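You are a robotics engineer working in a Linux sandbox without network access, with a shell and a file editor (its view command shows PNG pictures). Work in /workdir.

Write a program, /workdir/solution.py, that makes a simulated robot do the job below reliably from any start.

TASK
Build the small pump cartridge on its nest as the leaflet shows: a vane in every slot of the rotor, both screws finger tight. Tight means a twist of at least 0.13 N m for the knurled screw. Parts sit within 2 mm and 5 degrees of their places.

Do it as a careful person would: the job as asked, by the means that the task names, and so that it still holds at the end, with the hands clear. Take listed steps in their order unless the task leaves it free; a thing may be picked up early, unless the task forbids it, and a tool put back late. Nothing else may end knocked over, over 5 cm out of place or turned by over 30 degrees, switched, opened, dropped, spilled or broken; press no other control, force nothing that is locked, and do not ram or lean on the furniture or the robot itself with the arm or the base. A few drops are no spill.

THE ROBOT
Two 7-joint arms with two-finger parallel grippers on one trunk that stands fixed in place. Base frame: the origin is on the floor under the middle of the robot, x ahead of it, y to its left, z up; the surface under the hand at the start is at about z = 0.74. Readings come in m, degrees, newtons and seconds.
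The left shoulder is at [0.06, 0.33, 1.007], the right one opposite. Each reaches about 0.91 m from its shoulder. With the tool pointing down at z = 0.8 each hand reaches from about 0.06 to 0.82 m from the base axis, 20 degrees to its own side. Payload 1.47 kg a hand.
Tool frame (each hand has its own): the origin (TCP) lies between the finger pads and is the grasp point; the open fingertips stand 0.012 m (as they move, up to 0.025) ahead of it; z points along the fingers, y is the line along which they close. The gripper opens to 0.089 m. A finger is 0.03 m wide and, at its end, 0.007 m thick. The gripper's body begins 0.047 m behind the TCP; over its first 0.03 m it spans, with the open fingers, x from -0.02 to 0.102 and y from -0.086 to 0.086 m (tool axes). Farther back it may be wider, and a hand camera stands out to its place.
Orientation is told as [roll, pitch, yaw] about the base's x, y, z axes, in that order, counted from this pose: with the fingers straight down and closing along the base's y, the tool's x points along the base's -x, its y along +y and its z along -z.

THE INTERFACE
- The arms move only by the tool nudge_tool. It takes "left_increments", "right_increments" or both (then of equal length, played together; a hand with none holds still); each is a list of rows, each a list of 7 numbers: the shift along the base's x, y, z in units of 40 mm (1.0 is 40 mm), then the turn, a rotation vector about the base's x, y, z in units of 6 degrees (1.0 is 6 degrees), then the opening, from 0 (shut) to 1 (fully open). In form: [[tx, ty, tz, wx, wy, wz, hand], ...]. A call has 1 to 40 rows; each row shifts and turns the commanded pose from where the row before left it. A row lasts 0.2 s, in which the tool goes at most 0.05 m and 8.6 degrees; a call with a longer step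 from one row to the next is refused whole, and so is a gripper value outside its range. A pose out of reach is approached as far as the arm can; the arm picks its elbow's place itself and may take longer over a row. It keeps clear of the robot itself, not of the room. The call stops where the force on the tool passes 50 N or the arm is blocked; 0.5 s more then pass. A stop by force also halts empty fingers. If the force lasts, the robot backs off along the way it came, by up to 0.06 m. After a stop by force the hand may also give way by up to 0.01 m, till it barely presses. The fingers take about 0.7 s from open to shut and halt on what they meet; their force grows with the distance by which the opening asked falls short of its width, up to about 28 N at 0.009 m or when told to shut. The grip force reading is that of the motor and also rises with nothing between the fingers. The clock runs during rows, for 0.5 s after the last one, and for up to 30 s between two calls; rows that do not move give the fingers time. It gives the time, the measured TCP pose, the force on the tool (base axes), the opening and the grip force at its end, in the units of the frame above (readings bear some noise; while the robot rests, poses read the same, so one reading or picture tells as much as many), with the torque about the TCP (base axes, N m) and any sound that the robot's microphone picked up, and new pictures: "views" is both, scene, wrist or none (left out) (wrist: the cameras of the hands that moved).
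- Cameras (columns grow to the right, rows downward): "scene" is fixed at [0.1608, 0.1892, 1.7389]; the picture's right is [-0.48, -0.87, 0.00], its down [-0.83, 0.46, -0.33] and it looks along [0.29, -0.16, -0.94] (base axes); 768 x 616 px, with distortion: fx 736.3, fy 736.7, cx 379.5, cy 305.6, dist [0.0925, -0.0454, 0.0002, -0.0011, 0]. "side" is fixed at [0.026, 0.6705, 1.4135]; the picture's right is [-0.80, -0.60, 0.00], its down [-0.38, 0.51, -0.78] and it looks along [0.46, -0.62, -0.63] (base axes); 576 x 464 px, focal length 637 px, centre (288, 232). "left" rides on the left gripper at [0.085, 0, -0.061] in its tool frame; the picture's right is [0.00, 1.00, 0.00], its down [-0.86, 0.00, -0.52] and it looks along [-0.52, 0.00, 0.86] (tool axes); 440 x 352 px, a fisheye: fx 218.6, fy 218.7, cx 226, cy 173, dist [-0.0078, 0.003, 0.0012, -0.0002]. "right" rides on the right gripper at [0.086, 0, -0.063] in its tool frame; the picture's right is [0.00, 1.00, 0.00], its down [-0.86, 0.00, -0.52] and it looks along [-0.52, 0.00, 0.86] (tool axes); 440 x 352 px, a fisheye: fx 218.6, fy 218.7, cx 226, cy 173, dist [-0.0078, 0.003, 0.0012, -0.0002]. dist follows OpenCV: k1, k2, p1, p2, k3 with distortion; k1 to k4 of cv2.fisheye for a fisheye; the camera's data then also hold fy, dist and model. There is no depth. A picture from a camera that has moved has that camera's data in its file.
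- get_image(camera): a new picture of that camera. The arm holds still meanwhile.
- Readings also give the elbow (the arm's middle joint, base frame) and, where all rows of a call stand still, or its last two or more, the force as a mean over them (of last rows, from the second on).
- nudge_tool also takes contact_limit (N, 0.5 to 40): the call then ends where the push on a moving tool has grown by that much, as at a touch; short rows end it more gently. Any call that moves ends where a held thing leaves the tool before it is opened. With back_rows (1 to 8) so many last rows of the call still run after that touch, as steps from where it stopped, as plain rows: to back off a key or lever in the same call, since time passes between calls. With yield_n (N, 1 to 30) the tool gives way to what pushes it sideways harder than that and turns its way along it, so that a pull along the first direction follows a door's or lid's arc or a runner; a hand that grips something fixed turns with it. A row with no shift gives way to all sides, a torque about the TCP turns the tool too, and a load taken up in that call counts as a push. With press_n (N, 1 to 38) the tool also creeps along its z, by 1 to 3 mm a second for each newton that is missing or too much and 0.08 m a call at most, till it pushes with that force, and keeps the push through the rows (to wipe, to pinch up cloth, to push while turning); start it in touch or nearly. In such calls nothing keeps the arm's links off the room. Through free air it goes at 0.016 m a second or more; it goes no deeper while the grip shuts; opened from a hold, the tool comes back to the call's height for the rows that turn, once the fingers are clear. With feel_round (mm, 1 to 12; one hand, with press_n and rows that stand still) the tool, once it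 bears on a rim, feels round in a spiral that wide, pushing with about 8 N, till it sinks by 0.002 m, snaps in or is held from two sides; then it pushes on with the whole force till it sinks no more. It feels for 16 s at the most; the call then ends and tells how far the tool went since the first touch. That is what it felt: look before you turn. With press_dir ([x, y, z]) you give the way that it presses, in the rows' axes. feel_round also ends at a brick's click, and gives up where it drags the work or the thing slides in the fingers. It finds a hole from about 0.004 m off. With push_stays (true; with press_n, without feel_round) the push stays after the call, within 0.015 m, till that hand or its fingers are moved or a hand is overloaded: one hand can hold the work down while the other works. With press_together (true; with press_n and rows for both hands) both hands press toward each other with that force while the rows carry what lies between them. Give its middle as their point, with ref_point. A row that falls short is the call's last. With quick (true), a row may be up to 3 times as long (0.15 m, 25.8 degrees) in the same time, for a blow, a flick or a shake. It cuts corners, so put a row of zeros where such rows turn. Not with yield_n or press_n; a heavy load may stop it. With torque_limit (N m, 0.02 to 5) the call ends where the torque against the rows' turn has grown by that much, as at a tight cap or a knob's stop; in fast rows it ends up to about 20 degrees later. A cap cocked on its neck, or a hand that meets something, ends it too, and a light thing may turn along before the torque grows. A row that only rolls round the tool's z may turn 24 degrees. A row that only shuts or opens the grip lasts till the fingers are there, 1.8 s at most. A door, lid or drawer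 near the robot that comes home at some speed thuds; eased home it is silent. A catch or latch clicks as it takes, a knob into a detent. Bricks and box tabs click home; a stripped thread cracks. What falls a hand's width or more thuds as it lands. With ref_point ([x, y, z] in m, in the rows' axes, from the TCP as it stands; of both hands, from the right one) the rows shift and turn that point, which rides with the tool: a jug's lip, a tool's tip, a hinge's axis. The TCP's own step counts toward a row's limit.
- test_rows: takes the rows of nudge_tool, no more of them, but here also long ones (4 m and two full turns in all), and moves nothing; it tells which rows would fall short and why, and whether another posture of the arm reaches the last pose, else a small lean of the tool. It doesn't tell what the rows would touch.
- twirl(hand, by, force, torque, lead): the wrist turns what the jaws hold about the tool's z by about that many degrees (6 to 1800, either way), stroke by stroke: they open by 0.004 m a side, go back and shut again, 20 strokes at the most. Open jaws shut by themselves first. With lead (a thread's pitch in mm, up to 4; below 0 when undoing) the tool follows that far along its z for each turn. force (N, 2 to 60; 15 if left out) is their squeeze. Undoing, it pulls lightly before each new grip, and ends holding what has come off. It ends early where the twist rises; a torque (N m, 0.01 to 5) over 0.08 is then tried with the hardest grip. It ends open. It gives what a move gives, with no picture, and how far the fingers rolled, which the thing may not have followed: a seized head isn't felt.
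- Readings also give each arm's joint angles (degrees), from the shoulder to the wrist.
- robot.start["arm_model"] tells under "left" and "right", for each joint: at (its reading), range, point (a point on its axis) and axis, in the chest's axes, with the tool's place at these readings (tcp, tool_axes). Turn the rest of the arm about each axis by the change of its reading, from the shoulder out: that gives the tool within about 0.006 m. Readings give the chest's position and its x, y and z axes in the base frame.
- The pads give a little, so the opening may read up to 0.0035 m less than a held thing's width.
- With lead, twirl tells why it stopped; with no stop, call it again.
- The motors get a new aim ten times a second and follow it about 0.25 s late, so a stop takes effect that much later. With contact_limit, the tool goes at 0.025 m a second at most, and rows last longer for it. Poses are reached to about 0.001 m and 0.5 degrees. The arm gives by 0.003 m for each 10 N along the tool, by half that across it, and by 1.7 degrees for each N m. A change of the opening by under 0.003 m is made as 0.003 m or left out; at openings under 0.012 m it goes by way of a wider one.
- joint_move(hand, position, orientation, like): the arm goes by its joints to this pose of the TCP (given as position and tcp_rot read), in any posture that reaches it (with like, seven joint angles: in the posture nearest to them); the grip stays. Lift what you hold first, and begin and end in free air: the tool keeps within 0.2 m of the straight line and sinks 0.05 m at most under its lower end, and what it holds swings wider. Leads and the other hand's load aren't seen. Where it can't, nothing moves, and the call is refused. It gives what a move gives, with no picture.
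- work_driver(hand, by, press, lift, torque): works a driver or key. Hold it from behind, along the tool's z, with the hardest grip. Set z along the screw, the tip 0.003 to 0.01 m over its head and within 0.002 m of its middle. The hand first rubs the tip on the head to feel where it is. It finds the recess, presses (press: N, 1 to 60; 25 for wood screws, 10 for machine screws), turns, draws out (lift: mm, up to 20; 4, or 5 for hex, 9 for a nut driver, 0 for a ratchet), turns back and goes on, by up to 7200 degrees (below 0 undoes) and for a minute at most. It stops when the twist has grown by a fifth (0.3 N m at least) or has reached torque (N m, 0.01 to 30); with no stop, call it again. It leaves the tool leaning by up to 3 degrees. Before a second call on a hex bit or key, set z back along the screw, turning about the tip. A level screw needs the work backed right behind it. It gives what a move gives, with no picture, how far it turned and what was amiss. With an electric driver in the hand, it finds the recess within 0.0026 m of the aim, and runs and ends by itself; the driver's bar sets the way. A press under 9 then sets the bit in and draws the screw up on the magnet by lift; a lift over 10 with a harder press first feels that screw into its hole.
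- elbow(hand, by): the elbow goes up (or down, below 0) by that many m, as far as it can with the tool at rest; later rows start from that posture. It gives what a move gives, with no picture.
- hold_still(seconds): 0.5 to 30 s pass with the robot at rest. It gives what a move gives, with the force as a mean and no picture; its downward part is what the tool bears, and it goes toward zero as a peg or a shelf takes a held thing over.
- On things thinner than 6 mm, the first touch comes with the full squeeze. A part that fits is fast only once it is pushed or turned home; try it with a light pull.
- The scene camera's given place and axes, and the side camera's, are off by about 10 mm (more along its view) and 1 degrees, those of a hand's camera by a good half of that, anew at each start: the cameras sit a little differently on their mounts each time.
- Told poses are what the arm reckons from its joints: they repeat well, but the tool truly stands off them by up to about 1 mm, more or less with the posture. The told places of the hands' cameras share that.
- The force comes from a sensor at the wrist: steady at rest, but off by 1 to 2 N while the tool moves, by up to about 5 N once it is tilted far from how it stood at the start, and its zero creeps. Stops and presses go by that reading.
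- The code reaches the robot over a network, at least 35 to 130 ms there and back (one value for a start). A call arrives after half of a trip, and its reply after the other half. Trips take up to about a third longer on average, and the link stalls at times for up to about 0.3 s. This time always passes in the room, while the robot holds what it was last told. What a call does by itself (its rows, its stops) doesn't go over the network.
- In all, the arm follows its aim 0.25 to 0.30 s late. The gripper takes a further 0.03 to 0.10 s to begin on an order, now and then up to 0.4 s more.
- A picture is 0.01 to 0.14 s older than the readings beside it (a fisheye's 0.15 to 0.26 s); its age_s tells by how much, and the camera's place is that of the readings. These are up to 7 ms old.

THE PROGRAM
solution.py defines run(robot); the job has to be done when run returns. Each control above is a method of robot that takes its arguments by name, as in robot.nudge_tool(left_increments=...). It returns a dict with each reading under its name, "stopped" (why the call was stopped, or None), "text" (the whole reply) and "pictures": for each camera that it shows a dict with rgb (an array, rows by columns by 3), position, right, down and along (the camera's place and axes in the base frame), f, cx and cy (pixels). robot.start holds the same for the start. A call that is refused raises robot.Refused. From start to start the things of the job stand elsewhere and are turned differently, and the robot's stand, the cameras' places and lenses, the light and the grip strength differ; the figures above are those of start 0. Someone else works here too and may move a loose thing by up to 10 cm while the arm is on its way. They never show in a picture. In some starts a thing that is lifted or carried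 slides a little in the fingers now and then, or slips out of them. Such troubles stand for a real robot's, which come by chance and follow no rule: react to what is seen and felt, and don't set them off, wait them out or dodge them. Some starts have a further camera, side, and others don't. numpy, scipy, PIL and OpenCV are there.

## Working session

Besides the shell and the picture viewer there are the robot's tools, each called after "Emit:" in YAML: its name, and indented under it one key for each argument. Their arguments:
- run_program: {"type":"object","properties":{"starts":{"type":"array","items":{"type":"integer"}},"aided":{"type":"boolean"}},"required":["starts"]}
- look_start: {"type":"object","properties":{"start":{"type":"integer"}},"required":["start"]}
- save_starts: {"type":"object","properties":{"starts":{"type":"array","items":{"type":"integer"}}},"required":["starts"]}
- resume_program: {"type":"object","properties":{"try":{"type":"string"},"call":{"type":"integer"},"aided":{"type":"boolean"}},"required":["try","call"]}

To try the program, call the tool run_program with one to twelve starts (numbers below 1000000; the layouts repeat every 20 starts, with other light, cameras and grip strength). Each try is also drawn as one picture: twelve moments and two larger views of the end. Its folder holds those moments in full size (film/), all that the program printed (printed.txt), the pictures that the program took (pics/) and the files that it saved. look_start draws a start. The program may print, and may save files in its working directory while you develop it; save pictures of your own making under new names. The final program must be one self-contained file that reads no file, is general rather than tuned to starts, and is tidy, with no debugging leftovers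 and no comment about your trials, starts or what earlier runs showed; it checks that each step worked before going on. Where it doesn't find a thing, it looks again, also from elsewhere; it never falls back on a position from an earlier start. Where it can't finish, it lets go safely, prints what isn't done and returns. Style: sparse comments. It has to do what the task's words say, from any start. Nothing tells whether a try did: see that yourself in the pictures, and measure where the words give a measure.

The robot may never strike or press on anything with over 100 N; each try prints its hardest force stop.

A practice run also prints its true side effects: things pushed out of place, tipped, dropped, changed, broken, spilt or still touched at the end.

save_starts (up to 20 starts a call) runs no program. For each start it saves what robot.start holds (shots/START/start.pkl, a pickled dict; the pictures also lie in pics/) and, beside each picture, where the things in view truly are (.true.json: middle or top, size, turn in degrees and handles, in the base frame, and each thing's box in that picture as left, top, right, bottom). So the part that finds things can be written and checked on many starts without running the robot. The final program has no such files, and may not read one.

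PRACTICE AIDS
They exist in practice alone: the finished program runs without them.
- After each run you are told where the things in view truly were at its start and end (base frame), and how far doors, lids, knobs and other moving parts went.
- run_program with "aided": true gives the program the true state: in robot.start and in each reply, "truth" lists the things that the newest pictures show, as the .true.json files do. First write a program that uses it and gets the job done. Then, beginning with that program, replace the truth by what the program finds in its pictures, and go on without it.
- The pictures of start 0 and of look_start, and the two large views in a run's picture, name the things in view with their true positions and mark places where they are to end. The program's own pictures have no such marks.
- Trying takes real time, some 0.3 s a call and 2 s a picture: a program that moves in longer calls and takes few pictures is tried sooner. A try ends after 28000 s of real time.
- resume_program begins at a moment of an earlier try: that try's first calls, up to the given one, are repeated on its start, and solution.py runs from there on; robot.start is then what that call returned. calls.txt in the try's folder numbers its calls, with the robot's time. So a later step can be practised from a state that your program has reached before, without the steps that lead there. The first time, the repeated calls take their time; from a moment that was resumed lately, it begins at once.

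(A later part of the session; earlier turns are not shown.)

```bash
cd /workdir; cat src/d_things.py; cat src/f_run.py
```

```text
# ---------------------------------------------------------------- the things on the bench

def disc(radius, top, x=0, y=0):
    return x, y, 0, 0, radius, top


def slab(half_x, half_y, top, radius=0):
    return 0, 0, half_x - radius, half_y - radius, radius, top


class Kind:
    """bodies are upright rounded boxes. A part is gripped across width, at one of the closing directions and
    offsets along the pads, with the fingertips at height tip. When it has fallen, it is known by its outline."""

    def __init__(self, name, shape, bodies, width=0, opening=0, tip=0, closings=(), offsets=(0,), outline=None):
        self.name, self.shape, self.bodies, self.outline = name, shape, bodies, outline or shape
        self.width, self.opening, self.tip, self.closings, self.offsets = width, opening, tip, closings, offsets
        self.height = max(body[5] for body in bodies)
        self.hull = np.vstack([shape.points, shape.points * (1, 1, 0)] if outline is None else [outline.points] + [
            arc(radius + 0.3, z, int(2.5 * radius))[:, :3] for _, _, radius, foot, top in outline.flanks
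            for z in np.linspace(foot, top, int((top - foot) / 4) + 1)])


ANY = range(0, 180, 10)
BOLTS = [disc(6, 13, x, y) for x in (-58, 58) for y in (-38, 38)]
KINDS = {kind.name: kind for kind in (
    Kind("nest", NEST, [slab(70, 50, 8, 7), disc(43.7, 27.5), disc(7.5, 63.4), *BOLTS]),
    Kind("vane tray", VANE_TRAY, [slab(38, 88, 12.8)]),
    Kind("pin tray", PIN_TRAY, [slab(78, 25, 22.6)]),
    Kind("plate", PLATE, [disc(RIM, 21.1)], 83, OPEN, 11.5, range(30, 151, 10)),
    Kind("dowel", DOWEL, [disc(3, 53)], 6, 18, 26, ANY, outline=LOOSE_DOWEL),
    Kind("ring", RING, [disc(RIM, 24)], 83, OPEN, 3, ANY),
    Kind("rotor", ROTOR, [disc(26.5, 24)], 53, 65, 11, range(0, 180, 36)),
    Kind("vane", VANE, [slab(5.5, 2, 24)], 4, 14, 10.5, (90,), (-9.5, 0, 9.5), LOOSE_VANE),
    Kind("cover", COVER, [disc(RIM, 12.1), disc(18.9, 26.1)], 37.8, 50, 14.1, ANY),
    Kind("screw", SCREW, [disc(9.3, 70.7)], 18.5, 30, 54, ANY, outline=LOOSE_SCREW))}
PLATE_TOP, RING_TOP, SCREW_TOP = 40.0, 64.0, 106.3
TIGHT = 0.2

# How a fallen part may lie, as (lean of its axis, spin about it): level on something, or propped against it.
RESTS = {"vane": ([(0, 0), (90, 0), (90, 90)], [(70, 0), (45, 0), (20, 0), (70, 90), (90, 30), (90, 60)]),
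         "dowel": ([(0, 0), (90, 0)], [(75, 0), (55, 0)]),
         "screw": ([(83.2, 0)], [(65, 0), (100, 0), (115, 0)])}
DISC_RESTS = ([(0, 0)], [(12, 0), (25, 0), (40, 0), (55, 0)])
HELD, FREE = (3, 3, 0.02, 0.02, 0.02, 8), (4, 4, 4, 12, 12, 12)
VANE_CIRCLE, SLOT_ROOT, RING_BORE = 21.3, 15.25, (30.8, 27.7)


class Thing:
    def __init__(self, name, local=np.eye(4), parent=None):
        self.kind, self.name, self.local, self.parent = KINDS[name], name, local, parent
        self.lost, self.misses, self.sighted = False, [], []

    @property
    def pose(self):
        return self.local if self.parent is None else self.parent.pose @ self.local

    @property
    def hull(self):
        return apply(self.pose, self.kind.hull)

    def put(self, pose, parent=None):
        self.local, self.parent = pose if parent is None else inverse(parent.pose) @ pose, parent

    def posts(self):
        pose = self.pose
        if lean_of(pose) > 8:
            hull = self.hull
            centre, sides, yaw = cv2.minAreaRect(hull[:, :2].astype(np.float32))
            return [(*centre, math.radians(yaw), sides[0] / 2, sides[1] / 2, 0, hull[:, 2].max())]
        return [(*apply(pose, (x, y, 0))[:2], math.radians(yaw_of(pose)), *sizes, pose[2, 3] + top)
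                for x, y, *sizes, top in self.kind.bodies]


class Seat:
    """A place for a part, in the frame of its host. The part meets the host at entry over that place,
    and the fingertips have to stay above floor."""

    def __init__(self, host, local, entry, floor=TABLE):
        self.host, self.local, self.entry, self.floor = host, local, entry, floor

    @property
    def pose(self):
        return self.local if self.host is None else self.host.pose @ self.local


def gaps(points, posts):
    """For every point and post: how far the point is beside the post, and how far above it."""
    dx, dy = (points[:, None, i] - posts[:, i] for i in (0, 1))
    c, s = np.cos(posts[:, 2]), np.sin(posts[:, 2])
    u, v = np.abs(c * dx + s * dy) - posts[:, 3], np.abs(c * dy - s * dx) - posts[:, 4]
    inside = np.minimum(np.maximum(u, v), 0)
    return np.hypot(np.maximum(u, 0), np.maximum(v, 0)) + inside - posts[:, 5], points[:, None, 2] - posts[:, 6]


def ground(points, posts, margin=0.0):
    """The height of what is under points."""
    return np.where(gaps(points, posts)[0] < margin, posts[:, 6], TABLE).max(1)


def can_rest(points, posts):
    """Whether a solid with these points lies on the bench or on posts, neither in them nor about to fall."""
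    gap = np.minimum(np.maximum(*gaps(points, posts)).min(1), points[:, 2] - TABLE)
    middle, contacts = points.mean(0), points[gap < 2.5, :2].astype(np.float32)
    return (gap.min() > -2.5 and np.maximum(*gaps(middle[None], posts)).min() > 1 and len(contacts) > 2
            and cv2.pointPolygonTest(cv2.convexHull(contacts), tuple(middle[:2]), True) > -1.5)


def clearance(points, posts):
    """The least gap; heights count threefold, since they are better known."""
    low = points[points[:, 2] < posts[:, 6].max() + 7]
    beside, above = gaps(low, posts[posts[:, 6] > points[:, 2].min() - 5])
    return min(np.maximum(beside, 3 * above).min(initial=20), 3 * (points[:, 2].min() - TABLE))


def lowest_finger(hand, width):
    return apply(hand, [(x, 0, -fingertip(width)) for x in (-15, 15)])[:, 2].min()


def resting(kind, rotation, x, y, level):
    hull = kind.hull @ rotation.T
    return frame((*((x, y) - (rotation @ kind.outline.middle)[:2]), level - hull[:, 2].min()), rotation)


def end_for_end(part):
    """The poses that describe a part equally well."""
    middle = frame(part.kind.outline.middle)
    return [part.pose @ middle @ twist((0, 0, 0, roll, 0, 0)) @ inverse(middle)
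            for roll in ((0,) if part.name == "screw" else (0, 180))]


# ---------------------------------------------------------------- grasps

# The part's pose, the hand's pose in that frame, the width held, the opening on the way, and a cost.
Grasp = collections.namedtuple("Grasp", "part hand width opening cost")


def pads(x, y, z, closing, tilt, width):
    """The hand whose fingertips have their middle at a point."""
    return flat(x, y, z, closing - 90) @ frame(rotation=turn((0, tilt, 0))) @ flat(z=fingertip(width))


def upright_grasps(part):
    kind = part.kind
    for tilt, closing, half, offset, lift in itertools.product(
            (0, 6, -6, 12, -12, 18, -18, 25, -25), kind.closings, (0, 180), kind.offsets,
            (0, 3.5) if part.name == "vane" else (0,)):
        height = kind.tip + lift + 8 * math.sin(math.radians(abs(tilt)))
        hand = pads(*polar(offset, closing + half - 90)[:2], height, closing + half, tilt, kind.width)
        yield Grasp(part.pose, hand, kind.width, kind.opening, abs(tilt) + 0.2 * abs(offset) + 5 * lift)


def low_hand(corner, axis, width):
    """The hand that lies far over towards an axis, camera up, with the low corner of its fingertips at a point."""
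    side = polar(1, bearing(axis) + 90)
    return (frame(corner, np.column_stack([axis, side, np.cross(axis, side)]) @ turn((0, 63, 0)))
            @ frame((-15, 0, fingertip(width))))


def upending_grasps(part):
    """For a part that lies down: low and by one end, so that a quarter turn of the hand stands it up."""
    kind = part.kind
    for pose in end_for_end(part):
        if part.name == "vane" and np.abs(pose[2, :2]).max() < 0.99:
            continue
        width = 11 if part.name == "vane" and abs(pose[2, 1]) > 0.5 else kind.width
        corner = apply(pose, UP * (kind.height - (6.5 if part.name == "vane" else 12)))
        corner[2] = max(part.hull[:, 2].min() + 0.6, corner[2] - 5)
        yield Grasp(pose, inverse(pose) @ low_hand(corner, pose[:3, 2], width), width, width + 10, 0)


def lifting_grasps(part):
    """For a small part however it lies: from above, by whatever bit of it the fingers can get at."""
    kind, pose = part.kind, part.pose
    if part.name == "vane":
        core, spans = part.hull, [(bearing(axis), width) for axis, width in zip(pose[:3, :3].T, (11, 4, 24))
                                  if abs(axis[2]) < 0.45]
    else:
        core = apply(pose, line(UP * (54 if part.name == "screw" else 1), UP * (kind.height - 1), 30)[:, :3])
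        spans = [(bearing(pose[:3, 2]) + 90, kind.width)]
    for (closing, width), half, tilt, offset, lift in itertools.product(
            spans, (0, 180), (0, 4, -4, 12, -12, 25, -25), range(-36, 37, 4), (1, 4, 7, 11, 16, 22)):
        hand = pads(*core.mean(0) + polar(offset, closing + 90), closing + half, tilt, width)
        hand = shifted(hand, UP * (part.hull[:, 2].min() + lift - lowest_finger(hand, width)))
        x, _, z = apply(inverse(hand), core).T
        held = (np.abs(x) < 14.5) & (z > -fingertip(width))
        bite = min(np.ptp(x[held]), 12) * min(z[held].max() + fingertip(width), 5) if held.any() else 0
        if bite > 11:
            yield Grasp(pose, inverse(pose) @ hand, width, width + 10, 300 / bite + 0.3 * abs(tilt) + 0.1 * abs(offset))


# ---------------------------------------------------------------- the job

def let_go(cell):
    """Sets down what is still held, and takes the hands away."""
    arm = cell.active
    if arm and arm.load:
        part = arm.load
        arm.load = None
        _, place = next(cell.spots(part, arm), (None, None))
        if place is not None:
            cell.travel(arm, shifted(arm.aim, place + UP * 40 - part.pose[:3, 3]))
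        arm.lower(arm.aim[2, 3] + TABLE - 3 - part.hull[:, 2].min(), 3, 4)
        arm.grip(arm.gape, 4)
    if arm:
        cell.park(arm)


def run(robot):
    cell = Cell(robot)
    steps = [("find the parts", cell.set_up),
             ("fit the port plate", lambda: cell.build(cell.plate)),
             ("fit the dowels", lambda: cell.build_all(cell.dowels)),
             ("fit the ring", lambda: cell.build(cell.ring)),
             ("fit the rotor", lambda: cell.build(cell.rotor)),
             ("fit the vanes", lambda: cell.build_all(cell.vanes)),
             ("fit the cover", lambda: cell.build(cell.cover)),
             ("put in the screws", lambda: cell.build_all(cell.screws)),
             ("tighten the screws", lambda: [cell.tighten(screw) for screw in cell.screws + cell.screws[:1]])]
    try:
        while steps:
            steps[0][1]()
            steps.pop(0)
        print("The cartridge is built and both screws are tight.")
    except (Trouble, robot.Refused) as trouble:
        log("TROUBLE stopped", trouble)
        print(f"Stopped: {trouble}. Not done: {', '.join(name for name, _ in steps)}.")
    try:
        let_go(cell)
    except (Trouble, robot.Refused) as trouble:
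        print(f"The hands may not be clear: {trouble}.")
```

```bash
cd /workdir; sed -n 1,400p src/e_cell.py
```

```text
# ---------------------------------------------------------------- the cell

TRAYS = {"vane tray": ((38, 88), 13), "pin tray": ((78, 25), 23)}
BENCH_CENTRE, BENCH_REACH = (570, 70), (280, 500)
LEVEL = (0.05, 0.02, 0.02)
SEEN = 0.45


def near_yaw(pose, like, period):
    return flat(*pose[:3, 3], yaw_of(like) + wrap(yaw_of(pose) - yaw_of(like), period))


class Cell:
    def __init__(self, robot):
        self.robot = robot
        self.arms = [Arm(robot, "left"), Arm(robot, "right")]
        self.large = [Thing(name) for name in ("nest", "plate", "ring", "rotor", "cover", "vane tray", "pin tray")]
        self.nest, self.plate, self.ring, self.rotor, self.cover, self.vane_tray, self.pin_tray = self.large
        self.vanes = [Thing("vane", pocket, self.vane_tray) for pocket in VANE_POCKETS]
        self.dowels = [Thing("dowel", pocket, self.pin_tray) for pocket in DOWEL_POCKETS]
        self.screws = [Thing("screw", pocket, self.pin_tray) for pocket in SCREW_POCKETS]
        self.things = self.large + self.vanes + self.dowels + self.screws
        self.active, self.inspected, self.fitted, self.origin, self.area = None, [], [], None, None

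    # ------------------------------------------------------------ getting about

    def placed(self):
        return [thing for thing in self.things if not thing.lost and thing.parent not in self.arms]

    def posts(self, *without):
        return np.array([post for thing in self.placed() if thing not in without for post in thing.posts()])

    def park(self, arm):
        arm.swing(flat(arm.shoulder[0] + 190, arm.shoulder[1] + arm.sign * 290, 1000, 180))
        if arm is self.active:
            self.active = None

    def use(self, arm):
        if self.active not in (None, arm):
            self.park(self.active)
        self.active = arm
        if arm.nest is not None:
            self.nest.put(arm.nest)

    def nearest(self, pose, enough=40):
        """Takes the arm that reaches a pose the better; if both do it well enough, the one at work."""
        self.use(max(self.arms, key=lambda arm: min(arm.slack(pose), enough) + (arm is self.active)))
        return self.active

    def travel(self, arm, goal, opening=None):
        if not arm.load and (arm.twisted() or arm.aim[2, 3] > HIGH + 50):
            arm.swing(goal)
        for _ in range(2):
            if self.cross(arm, goal, opening):
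                return
            log("STOP short", arm.miss(goal), arm.joints)
            arm.swing(goal)
        raise Trouble(f"the {arm.side} hand did not get where it was sent")

    def cross(self, arm, goal, opening):
        """Up, across clear of everything, and down. A load is carried low, since what falls far bounces far."""
        points = hand_points(*sorted((arm.width, opening or arm.width)))[::3]
        if arm.load:
            points = np.vstack([points, apply(arm.load.local, arm.load.kind.hull[::3])])
        posts, path, needs = self.posts(), [arm.aim], []
        for row in np.array(arm.rows_to([goal], 25 if arm.load else 12, 8)):
            path.append(frame(path[-1][:3, 3] + 40 * row[:3], turn(6 * row[3:6]) @ path[-1][:3, :3]))
        for pose in path:
            at = apply(pose, points)
            beside, above = gaps(at, posts)
            lowest = min(above[beside < 22].min(initial=1e3), at[:, 2].min() - TABLE - 26)
            needs.append(max(pose[2, 3] + (18 if arm.load else 10) - lowest, min(arm.aim[2, 3], goal[2, 3])))
        if arm.load:
            steps = np.arange(len(path))
            heights = (needs - 25 * np.maximum(np.abs(steps[:, None] - steps) - 0.5, 0)).max(1)
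            path = [shifted(pose, UP * (height - pose[2, 3])) for pose, height in zip(path, heights)]
        else:
            path = [shifted(pose, UP * max(0, max(needs) - pose[2, 3])) for pose in (arm.aim, goal)]
        rows = arm.rows_to(path + [goal], 36 if arm.load else 40)
        if opening:
            for row in rows[len(arm.rows_to(path[:1], 40)):]:
                row[6] = opening / OPEN
            arm.opening = opening
        stopped = arm.send(rows + arm.still(3))
        if not stopped and max(arm.miss(goal)) > 2:
            stopped = arm.go(goal, speed=20, rest=3)
        return not stopped and max(arm.miss(goal)) < 2.5

    # ------------------------------------------------------------ looking

    def survey(self):
        view = View(self.robot.get_image(camera="scene")["pictures"]["scene"])
        options = [search_blue(view, *TRAYS[thing.name], BENCH_CENTRE, BENCH_REACH) if thing.name in TRAYS
                   else search(view, thing.kind.shape, BENCH_CENTRE, BENCH_REACH, 1.6, count=4) for thing in self.large]
        best = max((choice for choice in itertools.product(*options)
                    if all(apart(a[1], b[1]) > 45 for a, b in itertools.combinations(choice, 2))),
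                   key=lambda choice: sum(score for score, _ in choice))
        for thing, (_, pose) in zip(self.large, best):
            thing.put(pose)
        self.orient_pin_tray(view)
        log([(t.name, round(s, 2), t.pose[:2, 3].round().tolist(), round(yaw_of(t.pose))) for t, (s, p) in zip(self.large, best)])

    def orient_pin_tray(self, view):
        """The end with the black screw heads is the darker one."""
        def brightness(pose):
            heads = np.vstack([apply(pose @ pocket, arc(4, 70, 8)[:, :3]) for pocket in SCREW_POCKETS])
            return view.sample(view.project(heads)[None]).max(2).mean()
        log("pin tray ends", brightness(self.pin_tray.pose), brightness(self.pin_tray.pose @ flat(yaw=180)))
        self.pin_tray.put(min((self.pin_tray.pose @ flat(yaw=yaw) for yaw in (0, 180)), key=brightness))

    def calibrate(self, arm):
        """Finds how the hand's camera sits on its mount, and the nest, from looks all round it."""
        self.use(arm)
        nest = self.nest.pose
        views, seen = [], []
        for winding, height, back, aside in ((180, 160, 30, 0), (270, 120, 0, 50), (330, 140, 0, -40), (225, 110, 0, -50),
                                             (130, 110, 10, 50), (80, 120, 60, 0), (35, 130, 0, 0)):
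            heading = arm.heading(nest)
            spot = flat(*nest[:2, 3], TABLE + height, heading) @ flat(-back, aside)
            while arm.slack(spot) < 25:
                spot = shifted(spot, -polar(5, heading))
            spot = flat(*spot[:3, 3], arm.heading(spot) + arm.sign * winding)
            if arm.aim[2, 3] > HIGH + 50:
                arm.swing(spot)
            arm.go(spot, rest=3)
            view = arm.look()
            _, guess = max((search(view, NEST, nest[:2, 3], 50, 1.4, TABLE + dz, yaw_of(nest) + np.arange(-8, 9, 2))[0]
                            for dz in range(-28, 29, 4)), key=lambda f: f[0])
            pose, share = fit([view], NEST, guess, (5, 5, 5, 1, 1, 2))
            if share > SEEN:
                views.append(view)
                seen.append(pose)
        if len(views) < 4:
            raise Lost(f"the {arm.side} camera does not find the nest")
        nest = flat(*np.mean([pose[:2, 3] for pose in seen], 0), TABLE, yaw_of(seen[0]))

        def locate(x, k):
            wobble = twist(x[9 + 6 * k:15 + 6 * k]) if len(x) > 9 else np.eye(4)
            return inverse(views[k].hand @ wobble @ arm.mount @ twist(x[:6])) @ nest @ flat(x[6], x[7], 0, x[8])

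        def misfit(x):
            return np.concatenate([0.02 * x[:6]] + [untwist(inverse(locate(x, k)) @ inverse(view.pose) @ pose)
                                                    for k, (view, pose) in enumerate(zip(views, seen))])

        start = np.r_[least_squares(misfit, np.zeros(9), loss="soft_l1").x, np.zeros(6 * len(views))]
        x, share = refine([(view, NEST, lambda x, k=k: locate(x, k)) for k, view in enumerate(views)],
                          [30] * 3 + [3] * 3 + [30, 30, 10] + ([0.5] * 3 + [0.12] * 3) * len(views), (3, 2, 1.5, 1.5), start)
        arm.mount = arm.mount @ twist(x[:6])
        arm.nest = nest @ flat(x[6], x[7], 0, x[8])
        correction = arm.nest[:3, 3] - self.nest.pose[:3, 3]
        for thing in self.large:
            thing.put(shifted(thing.pose, correction))
        self.nest.put(arm.nest)
        self.area = np.sort([thing.pose[:2, 3] for thing in self.large], 0)[[0, -1]]
        log("mount", x[:6], "nest", untwist(self.nest.pose)[[0, 1, 5]], round(share, 2), x[9:].reshape(-1, 6).std(0))

    def tell_apart(self):
        """Plate and cover have the same outline, and from afar glare can hide the rest; a close look decides."""
        view = self.overlook(self.plate.pose)
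        plate, cover = (fit([view], shape, search(view, shape, self.plate.pose[:2, 3], 25, 1.0)[0][1], (3, 3, *LEVEL, 3))[1]
                        for shape in (PLATE, COVER))
        log("tell apart", plate, cover)
        if cover > max(plate, SEEN):
            self.plate.local, self.cover.local = self.cover.local, self.plate.local

    def set_up(self):
        for last in (False, True):
            for arm in self.arms:
                self.park(arm)
            try:
                self.survey()
                for arm in self.arms[::-1]:
                    self.calibrate(arm)
                return self.tell_apart()
            except Lost:
                if last:
                    raise

    def measure(self, view, thing, leeway=1.0, turning=2.0):
        """Corrects the pose of a thing that is about where it is thought to be; tells how much of it was seen."""
        radii = (2, 1.5, 1.5) if leeway < 1 else (3, 2, 1.5, 1.5) if leeway < 2 else (4, 3, 2, 1.5, 1.5)
        pose, share = fit([view], thing.kind.shape, thing.pose, (leeway, leeway, *LEVEL, turning), radii)
        log("measure", thing.name, round(share, 2), untwist(inverse(thing.pose) @ pose)[[0, 1, 5]], untwist(inverse(self.nest.pose) @ pose)[[0, 1, 5]] if thing in self.fitted else "")
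        if share > SEEN:
            thing.put(flat(*pose[:2, 3], thing.pose[2, 3], yaw_of(pose)), thing.parent)
        return share

    def locate(self, views, thing, reach, centre=None):
        """Finds a large thing that stands on the bench."""
        centre, shape = thing.pose[:2, 3] if centre is None else centre, thing.kind.shape
        view = min(views, key=lambda view: np.linalg.norm(view.project((*centre, TABLE)) - view.centre + (0, 70)))
        guesses = (search_blue(view, *TRAYS[thing.name], centre, reach, count=1) if thing.name in TRAYS
                   else search(view, shape, centre, reach, 1.0 if reach < 60 else 1.3, count=3))
        fits = [fit(views, shape, guess, (3, 3, *LEVEL, 3)) for _, guess in guesses + [(0, thing.pose)] * (len(views) > 1)
                if all(apart(guess, other.pose) > 30 for other in self.large if other is not thing)]
        pose, share = max(fits, key=lambda f: f[1], default=(thing.pose, 0))
        pose = near_yaw(shifted(pose, UP * (TABLE - pose[2, 3])), thing.pose, shape.period)
        log("locate", thing.name, [round(g[0], 2) for g in guesses], [round(f[1], 2) for f in fits], untwist(inverse(thing.pose) @ pose)[[0, 1, 5]])
        if share > 0.5:
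            thing.put(pose)
        return share > 0.5

    def overlook(self, pose, winding=180, height=140, beyond=45):
        """A look from above with a hand's camera."""
        arm = self.nearest(pose)
        heading = arm.heading(pose)
        spot = flat(*pose[:2, 3], TABLE + height, heading + arm.sign * winding) @ flat(beyond)
        while arm.slack(spot) < 20:
            spot = shifted(spot, -polar(5, heading))
        self.travel(arm, spot, OPEN)
        return arm.look()

    def inspect(self, thing):
        """Looks for a large thing round its last place, from several sides if need be."""
        places = [(thing.pose, winding) for winding in (180, 90, 270)]
        if thing.name in TRAYS:
            places += [(flat(*place), 180) for place in self.grid(200, (0, 60))]
        for place, winding in places:
            if self.locate([self.overlook(place, winding)], thing, 130, place[:2, 3]):
                self.inspected.append(thing)
                return
        raise (Stuck if thing.name in TRAYS else Lost)(f"the {thing.name} is not to be seen")

    def on_bench(self, part):
        return part in self.large and part.pose[2, 3] < TABLE + 1 and lean_of(part.pose) < 1

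    def spot(self, view, part, wary):
        """A last look at a part before it is gripped."""
        if self.on_bench(part):
            return self.locate([view], part, 40)
        if part.parent:
            return self.measure(view, part.parent, 3, 3) > SEEN and (self.measure(view, part, 0.7) > 0.35 or not wary)
        view.posts = self.posts(part)
        pose, score = fit_loose([view], part.kind.outline, part.pose, (1.5, 1.5, 0.02, 0.02, 0.02, 3))
        log("spot", round(score, 2), untwist(pose @ inverse(part.pose))[5].round(1), apply(pose, part.kind.outline.middle) - apply(part.pose, part.kind.outline.middle))
        if score > SEEN:
            part.put(pose)
        return True

    def slot_brightness(self, slot):
        """The inside of a slot against the ring, seen from across the rotor, where an empty one is black."""
        arm, way = self.nearest(shifted(slot, UP * 80), 25), bearing(slot[:3, 3] - self.rotor.pose[:3, 3])
        eye = flat(*slot[:2, 3], TABLE + 120, way) @ flat(-80)
        self.travel(arm, next(hand for hand in (eye @ flat(yaw=yaw) @ flat(*-arm.mount[:2, 3]) for yaw in (0, 30, -30, 55, -55))
                              if arm.reaches(hand, -math.inf)), OPEN)
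        view = arm.look()
        self.measure(view, self.rotor)
        inside = flat(*self.rotor.pose[:3, 3], way + wrap(yaw_of(self.rotor.pose) - way, 36))
        inside, ring = (np.median(view.sample(view.project(apply(inside, points))[None]).mean(2))
                        for points in (block((19.5, 25), (-0.4, 0.4), (24, 24), (6, 2, 1)), arc(37, 24, 20, span=(-50, 50))[:, :3]))
        log("slot", round(float(inside)), round(float(ring)), round(float(inside / ring), 2))
        return inside / ring

    def in_hand(self, view, part):
        if part not in self.large:
            return
        local = inverse(view.pose) @ view.hand @ flat(*part.local[:3, 3] + UP * part.kind.height / 2)
        rest = flat(z=-part.kind.height / 2) @ frame(rotation=part.local[:3, :3])
        sights = [(view, part.kind.shape, lambda x: local @ twist(x) @ rest)]
        x, share = max((refine(sights, (0.04, 1, 4, 0.3, 2, 3), (4, 3, 2, 1.5, 1.5), (0, 0, -drop, 0, 0, 0))
                        for drop in (0, 3, 6, 9, 12)), key=lambda f: f[1])
        if share > 0.4:
            part.local = inverse(view.hand) @ view.pose @ local @ twist(x) @ rest
        log("held", part.name, round(share, 2), x, "y", part.local[1, 3].round(2))

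    # ------------------------------------------------------------ handling

    def seats(self, part):
        """The free places for a part."""
        yaw = yaw_of(self.plate.local)
        if part is self.plate:
            return [Seat(self.nest, flat(0, 0, PLATE_TOP - 21.1, half), 45) for half in (0, 180)]
        if part is self.ring:
            return [Seat(self.nest, flat(0, 0, PLATE_TOP, yaw + half), 44) for half in (0, 180)]
        if part is self.cover:
            return [Seat(self.nest, flat(0, 0, RING_TOP, yaw + half), 20) for half in (0, 180)]
        if part is self.rotor:
            return [Seat(self.nest, flat(0, 0, PLATE_TOP, slot), 24, TABLE + RING_TOP) for slot in range(0, 360, 36)]
        if part.name == "vane":
            seats = [Seat(self.rotor, flat(*polar(VANE_CIRCLE, slot), slot + half), 24, TABLE + RING_TOP)
                     for slot in range(0, 360, 36) for half in (0, 180)]
        else:
            host, angles, z, entry = ((self.plate, DOWEL_ANGLES, 12.1, 9) if part.name == "dowel"
                                      else (self.cover, SCREW_ANGLES, -24, 36))
            seats = [Seat(host, flat(*polar(HOLE_CIRCLE, angle)[:2], z, spin), entry)
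                     for angle in angles for spin in range(0, 360, 30)]
        return [seat for seat in seats
                if all(apart(seat.pose, other.pose) > 6 for other in self.fitted if other.name == part.name)]

    def pockets(self, part):
        """The free pockets for a part in its tray."""
        tray, places = {"vane": (self.vane_tray, VANE_POCKETS), "dowel": (self.pin_tray, DOWEL_POCKETS),
                        "screw": (self.pin_tray, SCREW_POCKETS)}.get(part.name, (None, []))
        return [Seat(tray, place, tray.kind.height - 5) for place in places
                if all(apart(other.local, place) > 6 for other in self.things if other.parent is tray and other is not part)]

    def grid(self, step, margin):
        """Places all over the part of the bench where the things were set out."""
        spans = (self.area + np.outer((-1, 1), margin)).T
        return block(*spans, (TABLE, TABLE), [int(np.ptp(span) / step) + 2 for span in spans] + [1])

    def spots(self, part, arm):
        """Roomy places on the bench for an arm to put a part, the best first, each with an arm that can take it on."""
        def slack(arm, point):
            return arm.slack(flat(*point[:2], TABLE + 120)) if np.hypot(*(point - arm.shoulder)[:2]) > 330 else 0

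        takers = sorted(self.arms, key=lambda taker: -slack(taker, self.nest.pose[:3, 3]))
        takers = takers[:1 + (slack(takers[1], self.nest.pose[:3, 3]) > 15)]
        places = self.grid(45, (-25, 230))
        room = gaps(places, self.posts(part))[0].min(1)
        for k in np.argsort(0.15 * np.hypot(*(places - part.pose[:3, 3]).T[:2]) - np.minimum(room, 130)):
            if room[k] > sum(part.kind.bodies[0][2:5]) + 35 and slack(arm, places[k]) > 35:
                yield from ((taker, places[k]) for taker in takers if slack(taker, places[k]) > 35)

    def stands(self, part):
        return [Seat(None, flat(*place, yaw), 0) for arm in self.arms
                for _, place in itertools.islice(self.spots(part, arm), 5) for yaw in range(0, 360, 30)]

    def berths(self, part, arm):
        """Places for a part as it lies, turned so that a hand has room to upend it."""
        points, posts = hand_points(10, 40), self.posts(part)
        for (taker, place), side in itertools.product(self.spots(part, arm), (90, -90)):
            way = taker.heading(flat(*place)) + side
            hand = low_hand(place + UP * 4, polar(1, way), 10)
            if taker.reaches(hand) and self.room(apply(hand, points), posts) > 10:
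                for half in (0,) if part.name == "screw" else (0, 180):
                    rotation = turn(UP * (way + half - bearing(part.pose[:3, 2]))) @ part.pose[:3, :3]
                    yield Seat(None, resting(part.kind, rotation, *place[:2], TABLE), 0)

    def ways(self, part):
        """Grasps and the places that they can serve: first its seat, then steps on the way there."""
        lean = lean_of(part.pose)
        if self.on_bench(part) or part not in self.large and lean < 10:
            yield upright_grasps(part), self.seats(part)
        if part in self.large:
            yield upright_grasps(part), self.stands(part)
        elif not part.parent:
            if abs(lean - 88) < 10:
                yield upending_grasps(part), self.stands(part) if part.name == "vane" else self.seats(part)
            yield lifting_grasps(part), [seat for arm in self.arms for seat in itertools.islice(self.berths(part, arm), 8)]

    @property
    def back(self):
        """Where the free bench ends; the leaflet leans behind it."""
        return self.area[1, 0] + 90

    def room(self, points, posts):
        """The clearance of a hand from things and from the leaflet."""
        return min(clearance(points, posts), self.back - (points[:, 0] - 0.45 * (points[:, 2] - TABLE)).max())

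    def plan(self, part):
        """The best arm, grasp and seat for a part."""
        posts, shapes = self.posts(part), functools.cache(hand_points)
        for grasps, seats in self.ways(part):
            best = (math.inf, None)
            for grasp in sorted(grasps, key=lambda grasp: grasp.cost):
                if grasp.cost > best[0] - 3:
                    break
                pick, points = grasp.part @ grasp.hand, shapes(grasp.width, grasp.opening)
                arms = [arm for arm in self.arms if arm.reaches(pick) and arm.reaches(shifted(pick, UP * 80), 4)]
                room = self.room(apply(pick, points), posts) if arms else 0
                if room < 1:
                    continue
                cost = grasp.cost + 40 / room + sum(8 for miss in part.misses if np.abs(miss - pick).max() < 2)
                for seat in seats:
                    place = seat.pose @ grasp.hand
                    place = shifted(place, UP * max(0, seat.floor + 2 - lowest_finger(place, grasp.width)))
                    able = [arm for arm in arms if arm.reaches(place) and arm.reaches(shifted(place, UP * 60), 4)]
                    if not able or cost > best[0]:
                        continue
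                    space = self.room(apply(place, points), posts)
                    for arm in able if space > 1 else ():
                        total = (cost + 20 / space + 60 / min(arm.slack(pick), arm.slack(place))
                                 + 2 * (arm is not self.active) + abs(arm.winding(pick) - arm.winding(place)) / 120)
                        if seat.host is self.rotor:
                            total += self.slot_span(seat.pose)[1] - RING_BORE[1]
                        if total < best[0]:
                            best = (total, (arm, grasp, seat))
                            log_note = (arm.side, round(float(total), 1), 'w', grasp.width, 'lean', round(lean_of(pick)), round(lean_of(place)), 'room', round(float(room), 1), round(float(space), 1), 'wind', round(arm.winding(pick)), round(arm.winding(place)), seat.host and seat.host.name, seat.pose[:2, 3].round().tolist())
            if best[1]:
                log("plan", part.name, log_note)
                return best[1]
        raise Cramped(f"no hand can bring the {part.name} to its place")

    def slot_span(self, pose):
        """From the rotor's middle through a vane's place: the direction, and how far it is to the ring."""
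        way = polar(1, bearing(pose[:3, 3] - self.rotor.pose[:3, 3]))
        bore = inverse(self.ring.pose @ flat(yaw=135))
        start, step = apply(bore, self.rotor.pose[:3, 3])[:2] / RING_BORE, (bore[:3, :3] @ way)[:2] / RING_BORE
        return way, max(np.roots([step @ step, 2 * start @ step, start @ start - 1]).real)

    def pick(self, part):
        kind = part.kind
        if part.parent and part.parent not in self.inspected:
            self.inspect(part.parent)
        for attempt in range(5):
            arm, grasp, seat = self.plan(part)
            self.use(arm)
```

```bash
cd /workdir; sed -n 400,800p src/e_cell.py
```

```text
            self.use(arm)
            part.put(grasp.part, part.parent)
            goal = part.pose @ grasp.hand
            way = part.pose[:3, 2] if part in self.large else UP
            depth = (part.hull @ way).max() - apply(goal, (0, 0, -fingertip(grasp.width))) @ way
            depth = max(depth, part.hull[:, 2].max() - lowest_finger(goal, grasp.width))
            self.travel(arm, shifted(goal, way * (depth + 25)), grasp.opening)
            if not self.spot(arm.look(), part, not attempt):
                self.inspect(part.parent or part)
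                continue
            change = untwist(inverse(grasp.part) @ part.pose)
            if np.linalg.norm(change[:3]) < 6 and np.linalg.norm(change[3:]) < 6:
                break
        else:
            raise Lost(f"the {part.name} is not where it was seen")
        goal = part.pose @ grasp.hand
        part.misses.append(goal)
        over = shifted(goal, way * (depth + 5))
        arm.go(over, speed=15, rest=1)
        if grasp.opening - grasp.width < 8:
            arm.settle(over, 0.5)
        on_floor = lowest_finger(goal, grasp.width) < part.hull[:, 2].min() + 2
        touched = not arm.push(goal, 2 if on_floor else 3, 4)
        if touched and arm.pose[2, 3] > goal[2, 3] + (1.8 if on_floor else 2.5):
            raise Lost(f"the fingers met something at the {part.name}")
        if on_floor and (touched or arm.go(shifted(arm.aim, -UP * 4), speed=1, contact_limit=2.5)):
            log("floor", touched, arm.pose[2, 3] - goal[2, 3], arm.force)
            goal = shifted(goal, UP * (arm.pose[2, 3] - goal[2, 3]))
        arm.grip(0, 2)
        log("grip", round(arm.width, 1), arm.force, untwist(inverse(goal) @ arm.pose))
        if not max(grasp.width - 3.5, 2) < arm.width < grasp.width + 2:
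            arm.grip(grasp.opening)
            raise Lost(f"the {part.name} is not in the fingers")
        part.misses.pop()
        self.origin = Seat(part.parent, part.local, part.parent.kind.height - 5 if part.parent else 0)
        part.local, part.parent = twist(untwist(inverse(arm.pose) @ goal) * (1, 0, 1, 0, 1, 0)) @ inverse(grasp.hand), arm
        arm.load, arm.grasped, arm.gape = part, arm.width, grasp.opening
        arm.rise(self.origin.entry + 12, 6, 2)
        if part in self.large:
            self.in_hand(arm.look(), part)
        return arm, seat

    def mouth(self, view, part, seat):
        """Where a part has to be aimed, going by a fresh look at what takes it."""
        if seat.host not in (None, self.nest):
            self.measure(view, seat.host)
        pose = seat.pose
        if seat.floor > TABLE:
            self.measure(view, self.ring)
            if part is self.rotor:
                return flat(*self.ring.pose[:2, 3], pose[2, 3], yaw_of(pose))
            way, span = self.slot_span(pose)
            return shifted(pose, way * (min((SLOT_ROOT + span) / 2, VANE_CIRCLE + 0.8) - VANE_CIRCLE))
        return pose

    def gauge(self, arm, part, seat):
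        """Touches the flat beside a hole, to learn how far the part hangs out of the fingers."""
        beside = shifted(seat.pose, UP * seat.entry + 0.3 * (seat.host.pose - seat.pose)[:3, 3] * (1, 1, 0))
        arm.go(shifted(beside, UP * 14) @ inverse(part.local), speed=10)
        arm.push(shifted(beside, -UP * 4) @ inverse(part.local), 1.5, 4)
        log("gauge", part.pose[2, 3] - beside[2, 3])
        part.put(shifted(part.pose, UP * (beside[2, 3] - 0.3 - part.pose[2, 3])), arm)
        arm.rise(6)

    def insert(self, arm, part, seat):
        """Brings a held part into its seat, as deep as the fingers can go."""
        def hand(pose, height):
            return shifted(pose, UP * height) @ inverse(part.local)

        self.travel(arm, hand(seat.pose, seat.entry + 14))
        for attempt in range(4):
            view = arm.look()
            self.in_hand(view, part)
            mouth = self.mouth(view, part, seat)
            if seat.host is self.plate:
                self.gauge(arm, part, seat)
            depth = max(seat.floor + 1 - lowest_finger(hand(mouth, 0), arm.width), 0)
            end = hand(mouth, depth or 3)[2, 3]
            leeway = 12 if part.name == "screw" or seat.host in (None, self.pin_tray) else 2.5
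            over = hand(mouth, seat.entry + 2)
            if arm.push(over, 3, 4):
                arm.settle(over)
            log("over", untwist(inverse(mouth) @ part.pose)[[0, 1, 2, 5]], arm.force)
            if part is self.rotor and arm.push(hand(mouth, seat.entry - 2), 1, 9):
                mouth = seat.pose
            if arm.push(hand(mouth, max(seat.entry - 5, depth or 3)), 1, 9):
                arm.lower(end, 2, 8)
            log("down", attempt, untwist(inverse(mouth) @ part.pose)[[0, 1, 2, 5]], arm.force)
            if attempt and arm.pose[2, 3] > end + leeway:
                arm.feel(2 + attempt)
                log("felt", untwist(inverse(mouth) @ part.pose)[[0, 1, 2, 5]], arm.force)
            if arm.pose[2, 3] < end + leeway:
                break
            arm.rise(hand(mouth, seat.entry + 14)[2, 3] - arm.pose[2, 3], 6, 0)
            arm.go(hand(seat.pose, seat.entry + 14), speed=6, rest=3)
        else:
            raise Stuck(f"the {part.name} does not go in")
        if seat.host is self.rotor:
            self.root_vane(arm, part)
        elif seat.host is self.nest and part is not self.rotor and not attempt:
            arm.settle(hand(seat.pose, part.pose[2, 3] - seat.pose[2, 3]))
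        if not depth:
            arm.lower(hand(mouth, -2)[2, 3], 1.5, 5)
        log("seated", untwist(inverse(seat.pose) @ part.pose)[[0, 1, 2, 5]], arm.force)

    def root_vane(self, arm, vane):
        """Turns the rotor true by the vane, and slides the vane to the root of its slot."""
        middle = flat(*self.rotor.pose[:2, 3])
        way = self.slot_span(vane.pose)[0]
        error = wrap(bearing(way) - yaw_of(self.nest.pose), 36)
        if abs(error) > 1.5:
            steps = [middle @ flat(yaw=-error * share) @ inverse(middle) for share in (0.25, 0.5, 0.75, 1)]
            arm.go(*[step @ arm.aim for step in steps], speed=1.5, contact_limit=8)
            self.rotor.put(middle @ flat(yaw=-wrap(yaw_of(self.rotor.local), 36)) @ inverse(middle) @ self.rotor.pose, self.nest)
            log("turned", error, arm.force)
            way = self.slot_span(vane.pose)[0]
        if self.slot_span(vane.pose)[1] > VANE_CIRCLE + 7:
            log("root from", apart(vane.pose, self.rotor.pose), "camera outside" if arm.pose[:3, 0] @ way < 0 else "camera inside")
            arm.go(shifted(arm.aim, -5 * way), speed=0.7, contact_limit=3)
            log("root at", apart(vane.pose, self.rotor.pose), arm.force @ way)

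    def tamp(self, arm):
        """Presses on the rotor with the fingers shut, and tells whether all under them is flush with it."""
        arm.grip(0)
        arm.lower(arm.pose[2, 3] - lowest_finger(arm.pose, 0) + TABLE + RING_TOP - 2, 1.5, 10)
        return lowest_finger(arm.pose, 0) < TABLE + RING_TOP + 2

    def release(self, arm, part, seat):
        arm.load = None
        arm.grip(arm.gape, 2)
        part.local, part.parent = seat.local, seat.host
        depth = part.hull[:, 2].max() - lowest_finger(arm.pose, arm.width)
        if seat.floor > TABLE:
            depth = part.kind.height - part.kind.tip
            arm.grip(0)
            if arm.width > 2:
                log("stuck", arm.width)
                arm.grip(arm.gape)
                arm.rise(depth + 8)
                if not self.tamp(arm):
                    raise Lost(f"the {part.name} sticks out")
            arm.opening = arm.gape
        arm.rise(depth + 25, 10, 3)

    def verify(self, arm, part):
        if part.name in ("vane", "screw"):
            return
        view, seat = arm.look(), part.pose
        if part is self.rotor:
            part.put(search(view, ROTOR, seat[:2, 3], 1, 0.7, seat[2, 3], yaw_of(seat) + np.arange(-18, 18, 2))[0][1], self.nest)
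        if self.measure(view, part) < SEEN and part in self.large or apart(part.pose, seat) > 2.5:
            raise Lost(f"the {part.name} does not sit right")
        if part.name == "dowel":
            self.measure(view, self.plate)

    def advance(self, part):
        """Takes a part to its seat, or a step on the way there."""
        arm, seat = self.pick(part)
        try:
            self.insert(arm, part, seat)
        except Stuck as trouble:
            log("TROUBLE", trouble)
            seat = self.origin
            self.insert(arm, part, seat)
        self.release(arm, part, seat)
        if seat.host is None:
            part.lost = True
        elif seat is not self.origin:
            self.fitted.append(part)
            self.verify(arm, part)
        log("truth", told_truth(self.robot, part.pose))

    def lose(self, part):
        """Lets go of what may be left in the fingers, and backs off."""
        arm = self.active
        if arm.load:
            arm.load = None
            arm.grip(arm.gape, 8)
        part.put(part.pose)
        part.lost = True
        if part in self.fitted:
            self.fitted.remove(part)

    def build(self, part):
        for _ in range(16):
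            try:
                if part.lost:
                    self.hunt(part)
                if part not in self.fitted:
                    self.advance(part)
                if part in self.fitted:
                    return
            except Lost as trouble:
                log("TROUBLE", trouble)
                self.lose(part)
            except Cramped:
                if part.parent or part in self.large:
                    raise
                self.drag(part)
        raise Stuck(f"the {part.name} could not be fitted")

    def build_all(self, parts):
        """Fits parts of a kind; one that cannot be got at waits until the others are out of the way."""
        waiting, failures = [part for part in parts if part not in self.fitted], 0
        while waiting:
            part = waiting.pop(0)
            try:
                self.build(part)
                failures = 0
            except Stuck as trouble:
                log("TROUBLE postponed", trouble)
                waiting.append(part)
                failures += 1
                if failures >= len(waiting) or self.active.load:
                    raise

    def tighten(self, screw):
        """Runs a screw down until it is tight; the height of its head tells that it has gone all the way."""
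        arm = self.nearest(shifted(screw.pose, UP * 100), 25)

        def hand(tip):
            return flat(*screw.pose[:2, 3], TABLE + tip + fingertip(0), arm.heading(screw.pose) + 180)

        def twirl(by):
            self.travel(arm, hand(SCREW_TOP + 16), screw.kind.opening)
            if not arm.push(hand(SCREW_TOP - 8.5), 3, 4):
                raise Trouble("the fingers met something at a screw")
            stopped = arm.twirl(by, TIGHT)
            log("twirl", arm.reply["fingers rolled"], stopped)
            arm.grip(screw.kind.opening)
            arm.rise(22, 10)
            return stopped or ""

        for _ in range(3):
            tight = any("torque asked" in twirl(1080) for _ in range(4))
            self.travel(arm, hand(SCREW_TOP + 14), 0.001)
            arm.go(hand(SCREW_TOP - 5), speed=1, contact_limit=3)
            head = arm.pose[2, 3] - fingertip(0) - TABLE
            log("head top", head)
            arm.rise(12)
            if tight and abs(head - SCREW_TOP) < 1.5:
                return
            if tight:
                twirl(-540)
        raise Trouble("a screw does not get tight")

    # ------------------------------------------------------------ parts that have fallen

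    def way_out(self, part):
        """The arm, the hand on top of a part, and the shift that takes the part where it has the most room."""
        hull, posts, points = part.hull, self.posts(part), hand_points(0, 0)
        walls, top = posts[posts[:, 6] > hull[:, 2].min() + 2], hull[hull[:, 2] > hull[:, 2].max() - 1.5].mean(0)

        def gap(shift):
            return np.maximum(*gaps(hull + shift, walls)).min()

        def room(hand, shift=0):
            return min(self.room(apply(hand, points) + shift, posts), 5)

        shifts = [(min(gaps(hull + shift, walls)[0].min(), 35) - 0.05 * np.hypot(*(top + shift)[:2] - self.area.mean(0)), shift)
                  for shift in (polar(length, way) for length in (20, 40, 60) for way in range(0, 360, 10))
                  if all(gap(shift * share) > min(gap(0), 1) - 0.6 for share in np.linspace(0, 1, 13))]
        hands = [(0.15 * abs(tilt) + 0.2 * abs(x) + 0.5 * abs(y), pads(*top, closing, tilt, 0) @ flat(-x, y))
                 for closing in range(0, 360, 15) for y in (0, -4, 4) for sign in (-1, 1)
                 for tilt, x in sign * np.array([(0, 3), (0, 9), (0, 12), (10, 13), (22, 13), (7, -12), (15, -12)])]
        hands = [(3 * room(hand) - cost + min(arm.slack(hand), 60) / 30 + (arm is self.active), arm, hand)
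                 for cost, hand in hands for arm in self.arms if arm.reaches(hand) and room(hand) > 1]
        options = [(merit + gain, arm, hand, shift) for merit, arm, hand in hands for gain, shift in shifts]
        for _, arm, hand, shift in sorted(options, key=lambda option: -option[0])[:3000]:
            if arm.reaches(shifted(hand, shift)) and all(room(hand, shift * share / 8) > 1 for share in range(1, 9)):
                log("way out", arm.side, shift, "room", room(hand), "lean", lean_of(hand), "at", apply(inverse(hand), top))
                return arm, hand, shift
        raise Stuck(f"no hand can get at the {part.name}")

    def drag(self, part):
        """Draws a part out of a tight place, under the tips of the shut fingers."""
        arm, hand, shift = self.way_out(part)
        self.use(arm)
        self.travel(arm, shifted(hand, UP * 25), 0.001)
        arm.go(shifted(hand, UP * 6), speed=8, rest=1)
        if arm.go(shifted(hand, -UP * 4), speed=1, contact_limit=2.5):
            log("touch", arm.pose[2, 3] - hand[2, 3], arm.force)
            arm.rise(-1.6)
            log("press", arm.pose[2, 3] - hand[2, 3], arm.force)
            arm.go(shifted(arm.aim, shift), speed=3, contact_limit=12)
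            log("dragged", (arm.pose - hand)[:3, 3], arm.force)
        arm.rise(25)
        part.lost = True

    def recognise(self, views, part, centre, reach):
        """The poses that a part may have near a place, each with its score and its seat if it is in one."""
        kind, shape, posts = part.kind, part.kind.outline, self.posts()
        for view in views:
            for thing in self.placed():
                view.posts = self.posts(thing)
                view.discount(thing.kind.outline, thing.pose)
            view.posts = posts
        stack = Stack(views, centre[:2, 3], reach, 1.5 if part in self.large else 1.0)
        heights = ground(stack.grid.reshape(-1, 3), posts).reshape(stack.grid.shape[:2]).round(1)
        level, leaning = RESTS.get(part.name, DISC_RESTS)
        guesses = []
        for height in np.unique(heights):
            top = cv2.erode((heights == height).astype(np.uint8), np.ones((int(9 / stack.step),) * 2))
            for rest in level + leaning if top.any() else ():
                overhang = 7 if rest in level else 7 + max(shape.radius, kind.height / 2)
                allowed = cv2.dilate(top, np.ones((2 * int(overhang / stack.step) + 1,) * 2)) > 0
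                period = shape.period if not any(rest) else 180 if rest in level and 90 in rest else 360
                rotation = turn((rest[0], 0, 0)) @ turn(UP * rest[1])
                poses = stack.search(shape, resting(kind, rotation, 0, 0, height), period, allowed,
                                     *((3, 24) if rest in level and part not in self.large else (8, 8)))
                guesses += [(*fit_loose(views, shape, pose, HELD, (2.5,)), rest in level) for pose in poses
                            if part in self.large or np.maximum(*gaps(apply(pose, kind.hull), posts)).min() > -4]
        found = []
        for guess, _, is_level in sorted(guesses, key=lambda guess: -guess[1])[:30]:
            if part in self.large and not is_level:
                guess = fit_loose(views, shape, guess, FREE)[0]
                guess = max((guess @ flat(yaw=spin) for spin in range(0, shape.period, 4)),
                            key=lambda pose: evidence(views, shape, pose))
            for (spread, credit), slide in itertools.product(((FREE, 0.9), (HELD, 1.0))[:1 + is_level],
                                                             (-2.5, 2.5) if part.name == "dowel" else (0,)):
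                pose, score = fit_loose(views, shape, guess @ flat(z=slide), spread)
                hull = apply(pose, kind.hull)
                if pose[0, 3] < self.back and (hull[:, 2].min() > TABLE - 4 if part in self.large else can_rest(hull, posts)):
                    found.append((credit * score, pose, None))
        seats = [] if part.name == "vane" else self.seats(part)
        for seat in self.pockets(part) + seats[::1 if part in self.large else 12]:
            if apart(seat.pose, centre) < 1.4 * reach:
                spins = range(-18, 18, 6) if part is self.rotor else (0,)
                pose, score = max((fit_loose(views, shape, seat.pose @ flat(yaw=spin), (0.7, 0.7, *LEVEL, 2))
                                   for spin in spins), key=lambda f: f[1])
                found.append((1.1 * score, pose, seat))
        found = [(score - 0.04 * sum(np.linalg.norm(apply(pose, shape.middle) - at) < 3 for at in part.sighted), pose, seat)
                 for score, pose, seat in found]
        return sorted(found, key=lambda f: -f[0])

    def look_for(self, part, centre, reach, windings):
        stand = flat(*np.clip(centre[:2, 3], *(self.area + ((-40, -150), (10, 150)))), TABLE)
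        if self.active and self.active.winding(self.active.pose) > 180:
            windings = windings[::-1]
        views = [self.overlook(stand, winding, 125, 10) for winding in windings]
        for thing in self.large[1:]:
            if self.on_bench(thing) and not thing.lost and apart(thing.pose, centre) < reach + thing.kind.shape.radius:
                self.locate(views, thing, 30)
        found = self.recognise(views, part, centre, reach)
        log("look_for", centre[:2, 3], [(round(s, 2), (apply(p, part.kind.outline.middle) - UP * TABLE).round().tolist(), round(lean_of(p)), bool(t)) for s, p, t in found[:3]])
        return found

    def slot_taken(self, vane):
        """The slot into which a vane has fallen by itself, if it has."""
        seat = min(self.seats(vane), key=lambda seat: apart(seat.pose, vane.pose))
        if apart(seat.pose, vane.pose) > 20 or self.slot_brightness(seat.pose) < 0.37:
            return None
        arm, way = self.active, bearing(seat.pose[:3, 3] - self.rotor.pose[:3, 3])
        self.travel(arm, min((pads(*self.rotor.pose[:3, 3] + polar(12, way) + UP * 40, way + side, 0, 0) for side in (90, -90)),
                             key=lambda hand: abs(arm.winding(hand) - 180)), 0.001)
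        flush = self.tamp(arm)
        log("slot taken", flush, lowest_finger(arm.pose, 0) - TABLE)
        arm.rise(30, 10)
        return seat if flush else None

    def sighting(self, part, centre, doubts):
        """The best guess at a part near a place; what is doubtful gets a closer look, once."""
        middle = frame(part.kind.outline.middle)
        found, earlier = self.look_for(part, centre, 125, (45, 135, 225, 315)), len(doubts)
        if not found or found[0][0] < 0.6:
            if part.name == "vane" and apart(centre, part.pose) < 20 and (seat := self.slot_taken(part)):
                return 1.0, seat.pose, seat
            for score, pose, _ in found:
                if score > 0.3 and len(doubts) < earlier + 3 and all(apart(pose @ middle, other) > 15 for other in doubts):
                    doubts.append(pose @ middle)
            found = [f for doubt in doubts[earlier:] for f in self.look_for(part, doubt, 30, (30, 100, 180, 260, 330))]
        return max(found, key=lambda f: f[0], default=(0, None, None))

    def hunt(self, part):
        """Finds a part round the place where it was last, or else anywhere on the bench."""
        last, doubts = part.pose @ frame(part.kind.outline.middle), []
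        best = (min(0.32 + 0.025 * len(part.sighted), 0.42), None, None)
        for centre in [last] + sorted((flat(*place) for place in self.grid(200, (0, 60))), key=lambda pose: apart(pose, last)):
            best = max(best, self.sighting(part, centre, doubts), key=lambda f: f[0])
            if best[0] > 0.42:
                break
        _, pose, seat = best
        if pose is None:
            raise Stuck(f"the {part.name} is nowhere to be seen")
        part.sighted.append(apply(pose, part.kind.outline.middle))
        part.put(pose, seat and seat.host)
        part.put(max(end_for_end(part), key=lambda pose: pose[2, 2]), part.parent)
        part.lost = False
        if seat and seat.host.name not in TRAYS:
            self.fitted.append(part)
        log("found", [(t["centre"], t["yaw"], t["tilt"]) for t in self.robot.last.get("truth", []) if part.name in t["name"] and np.hypot(*(1000 * np.array(t["centre"][:2]) - apply(part.pose, part.kind.outline.middle)[:2])) < 12])
```

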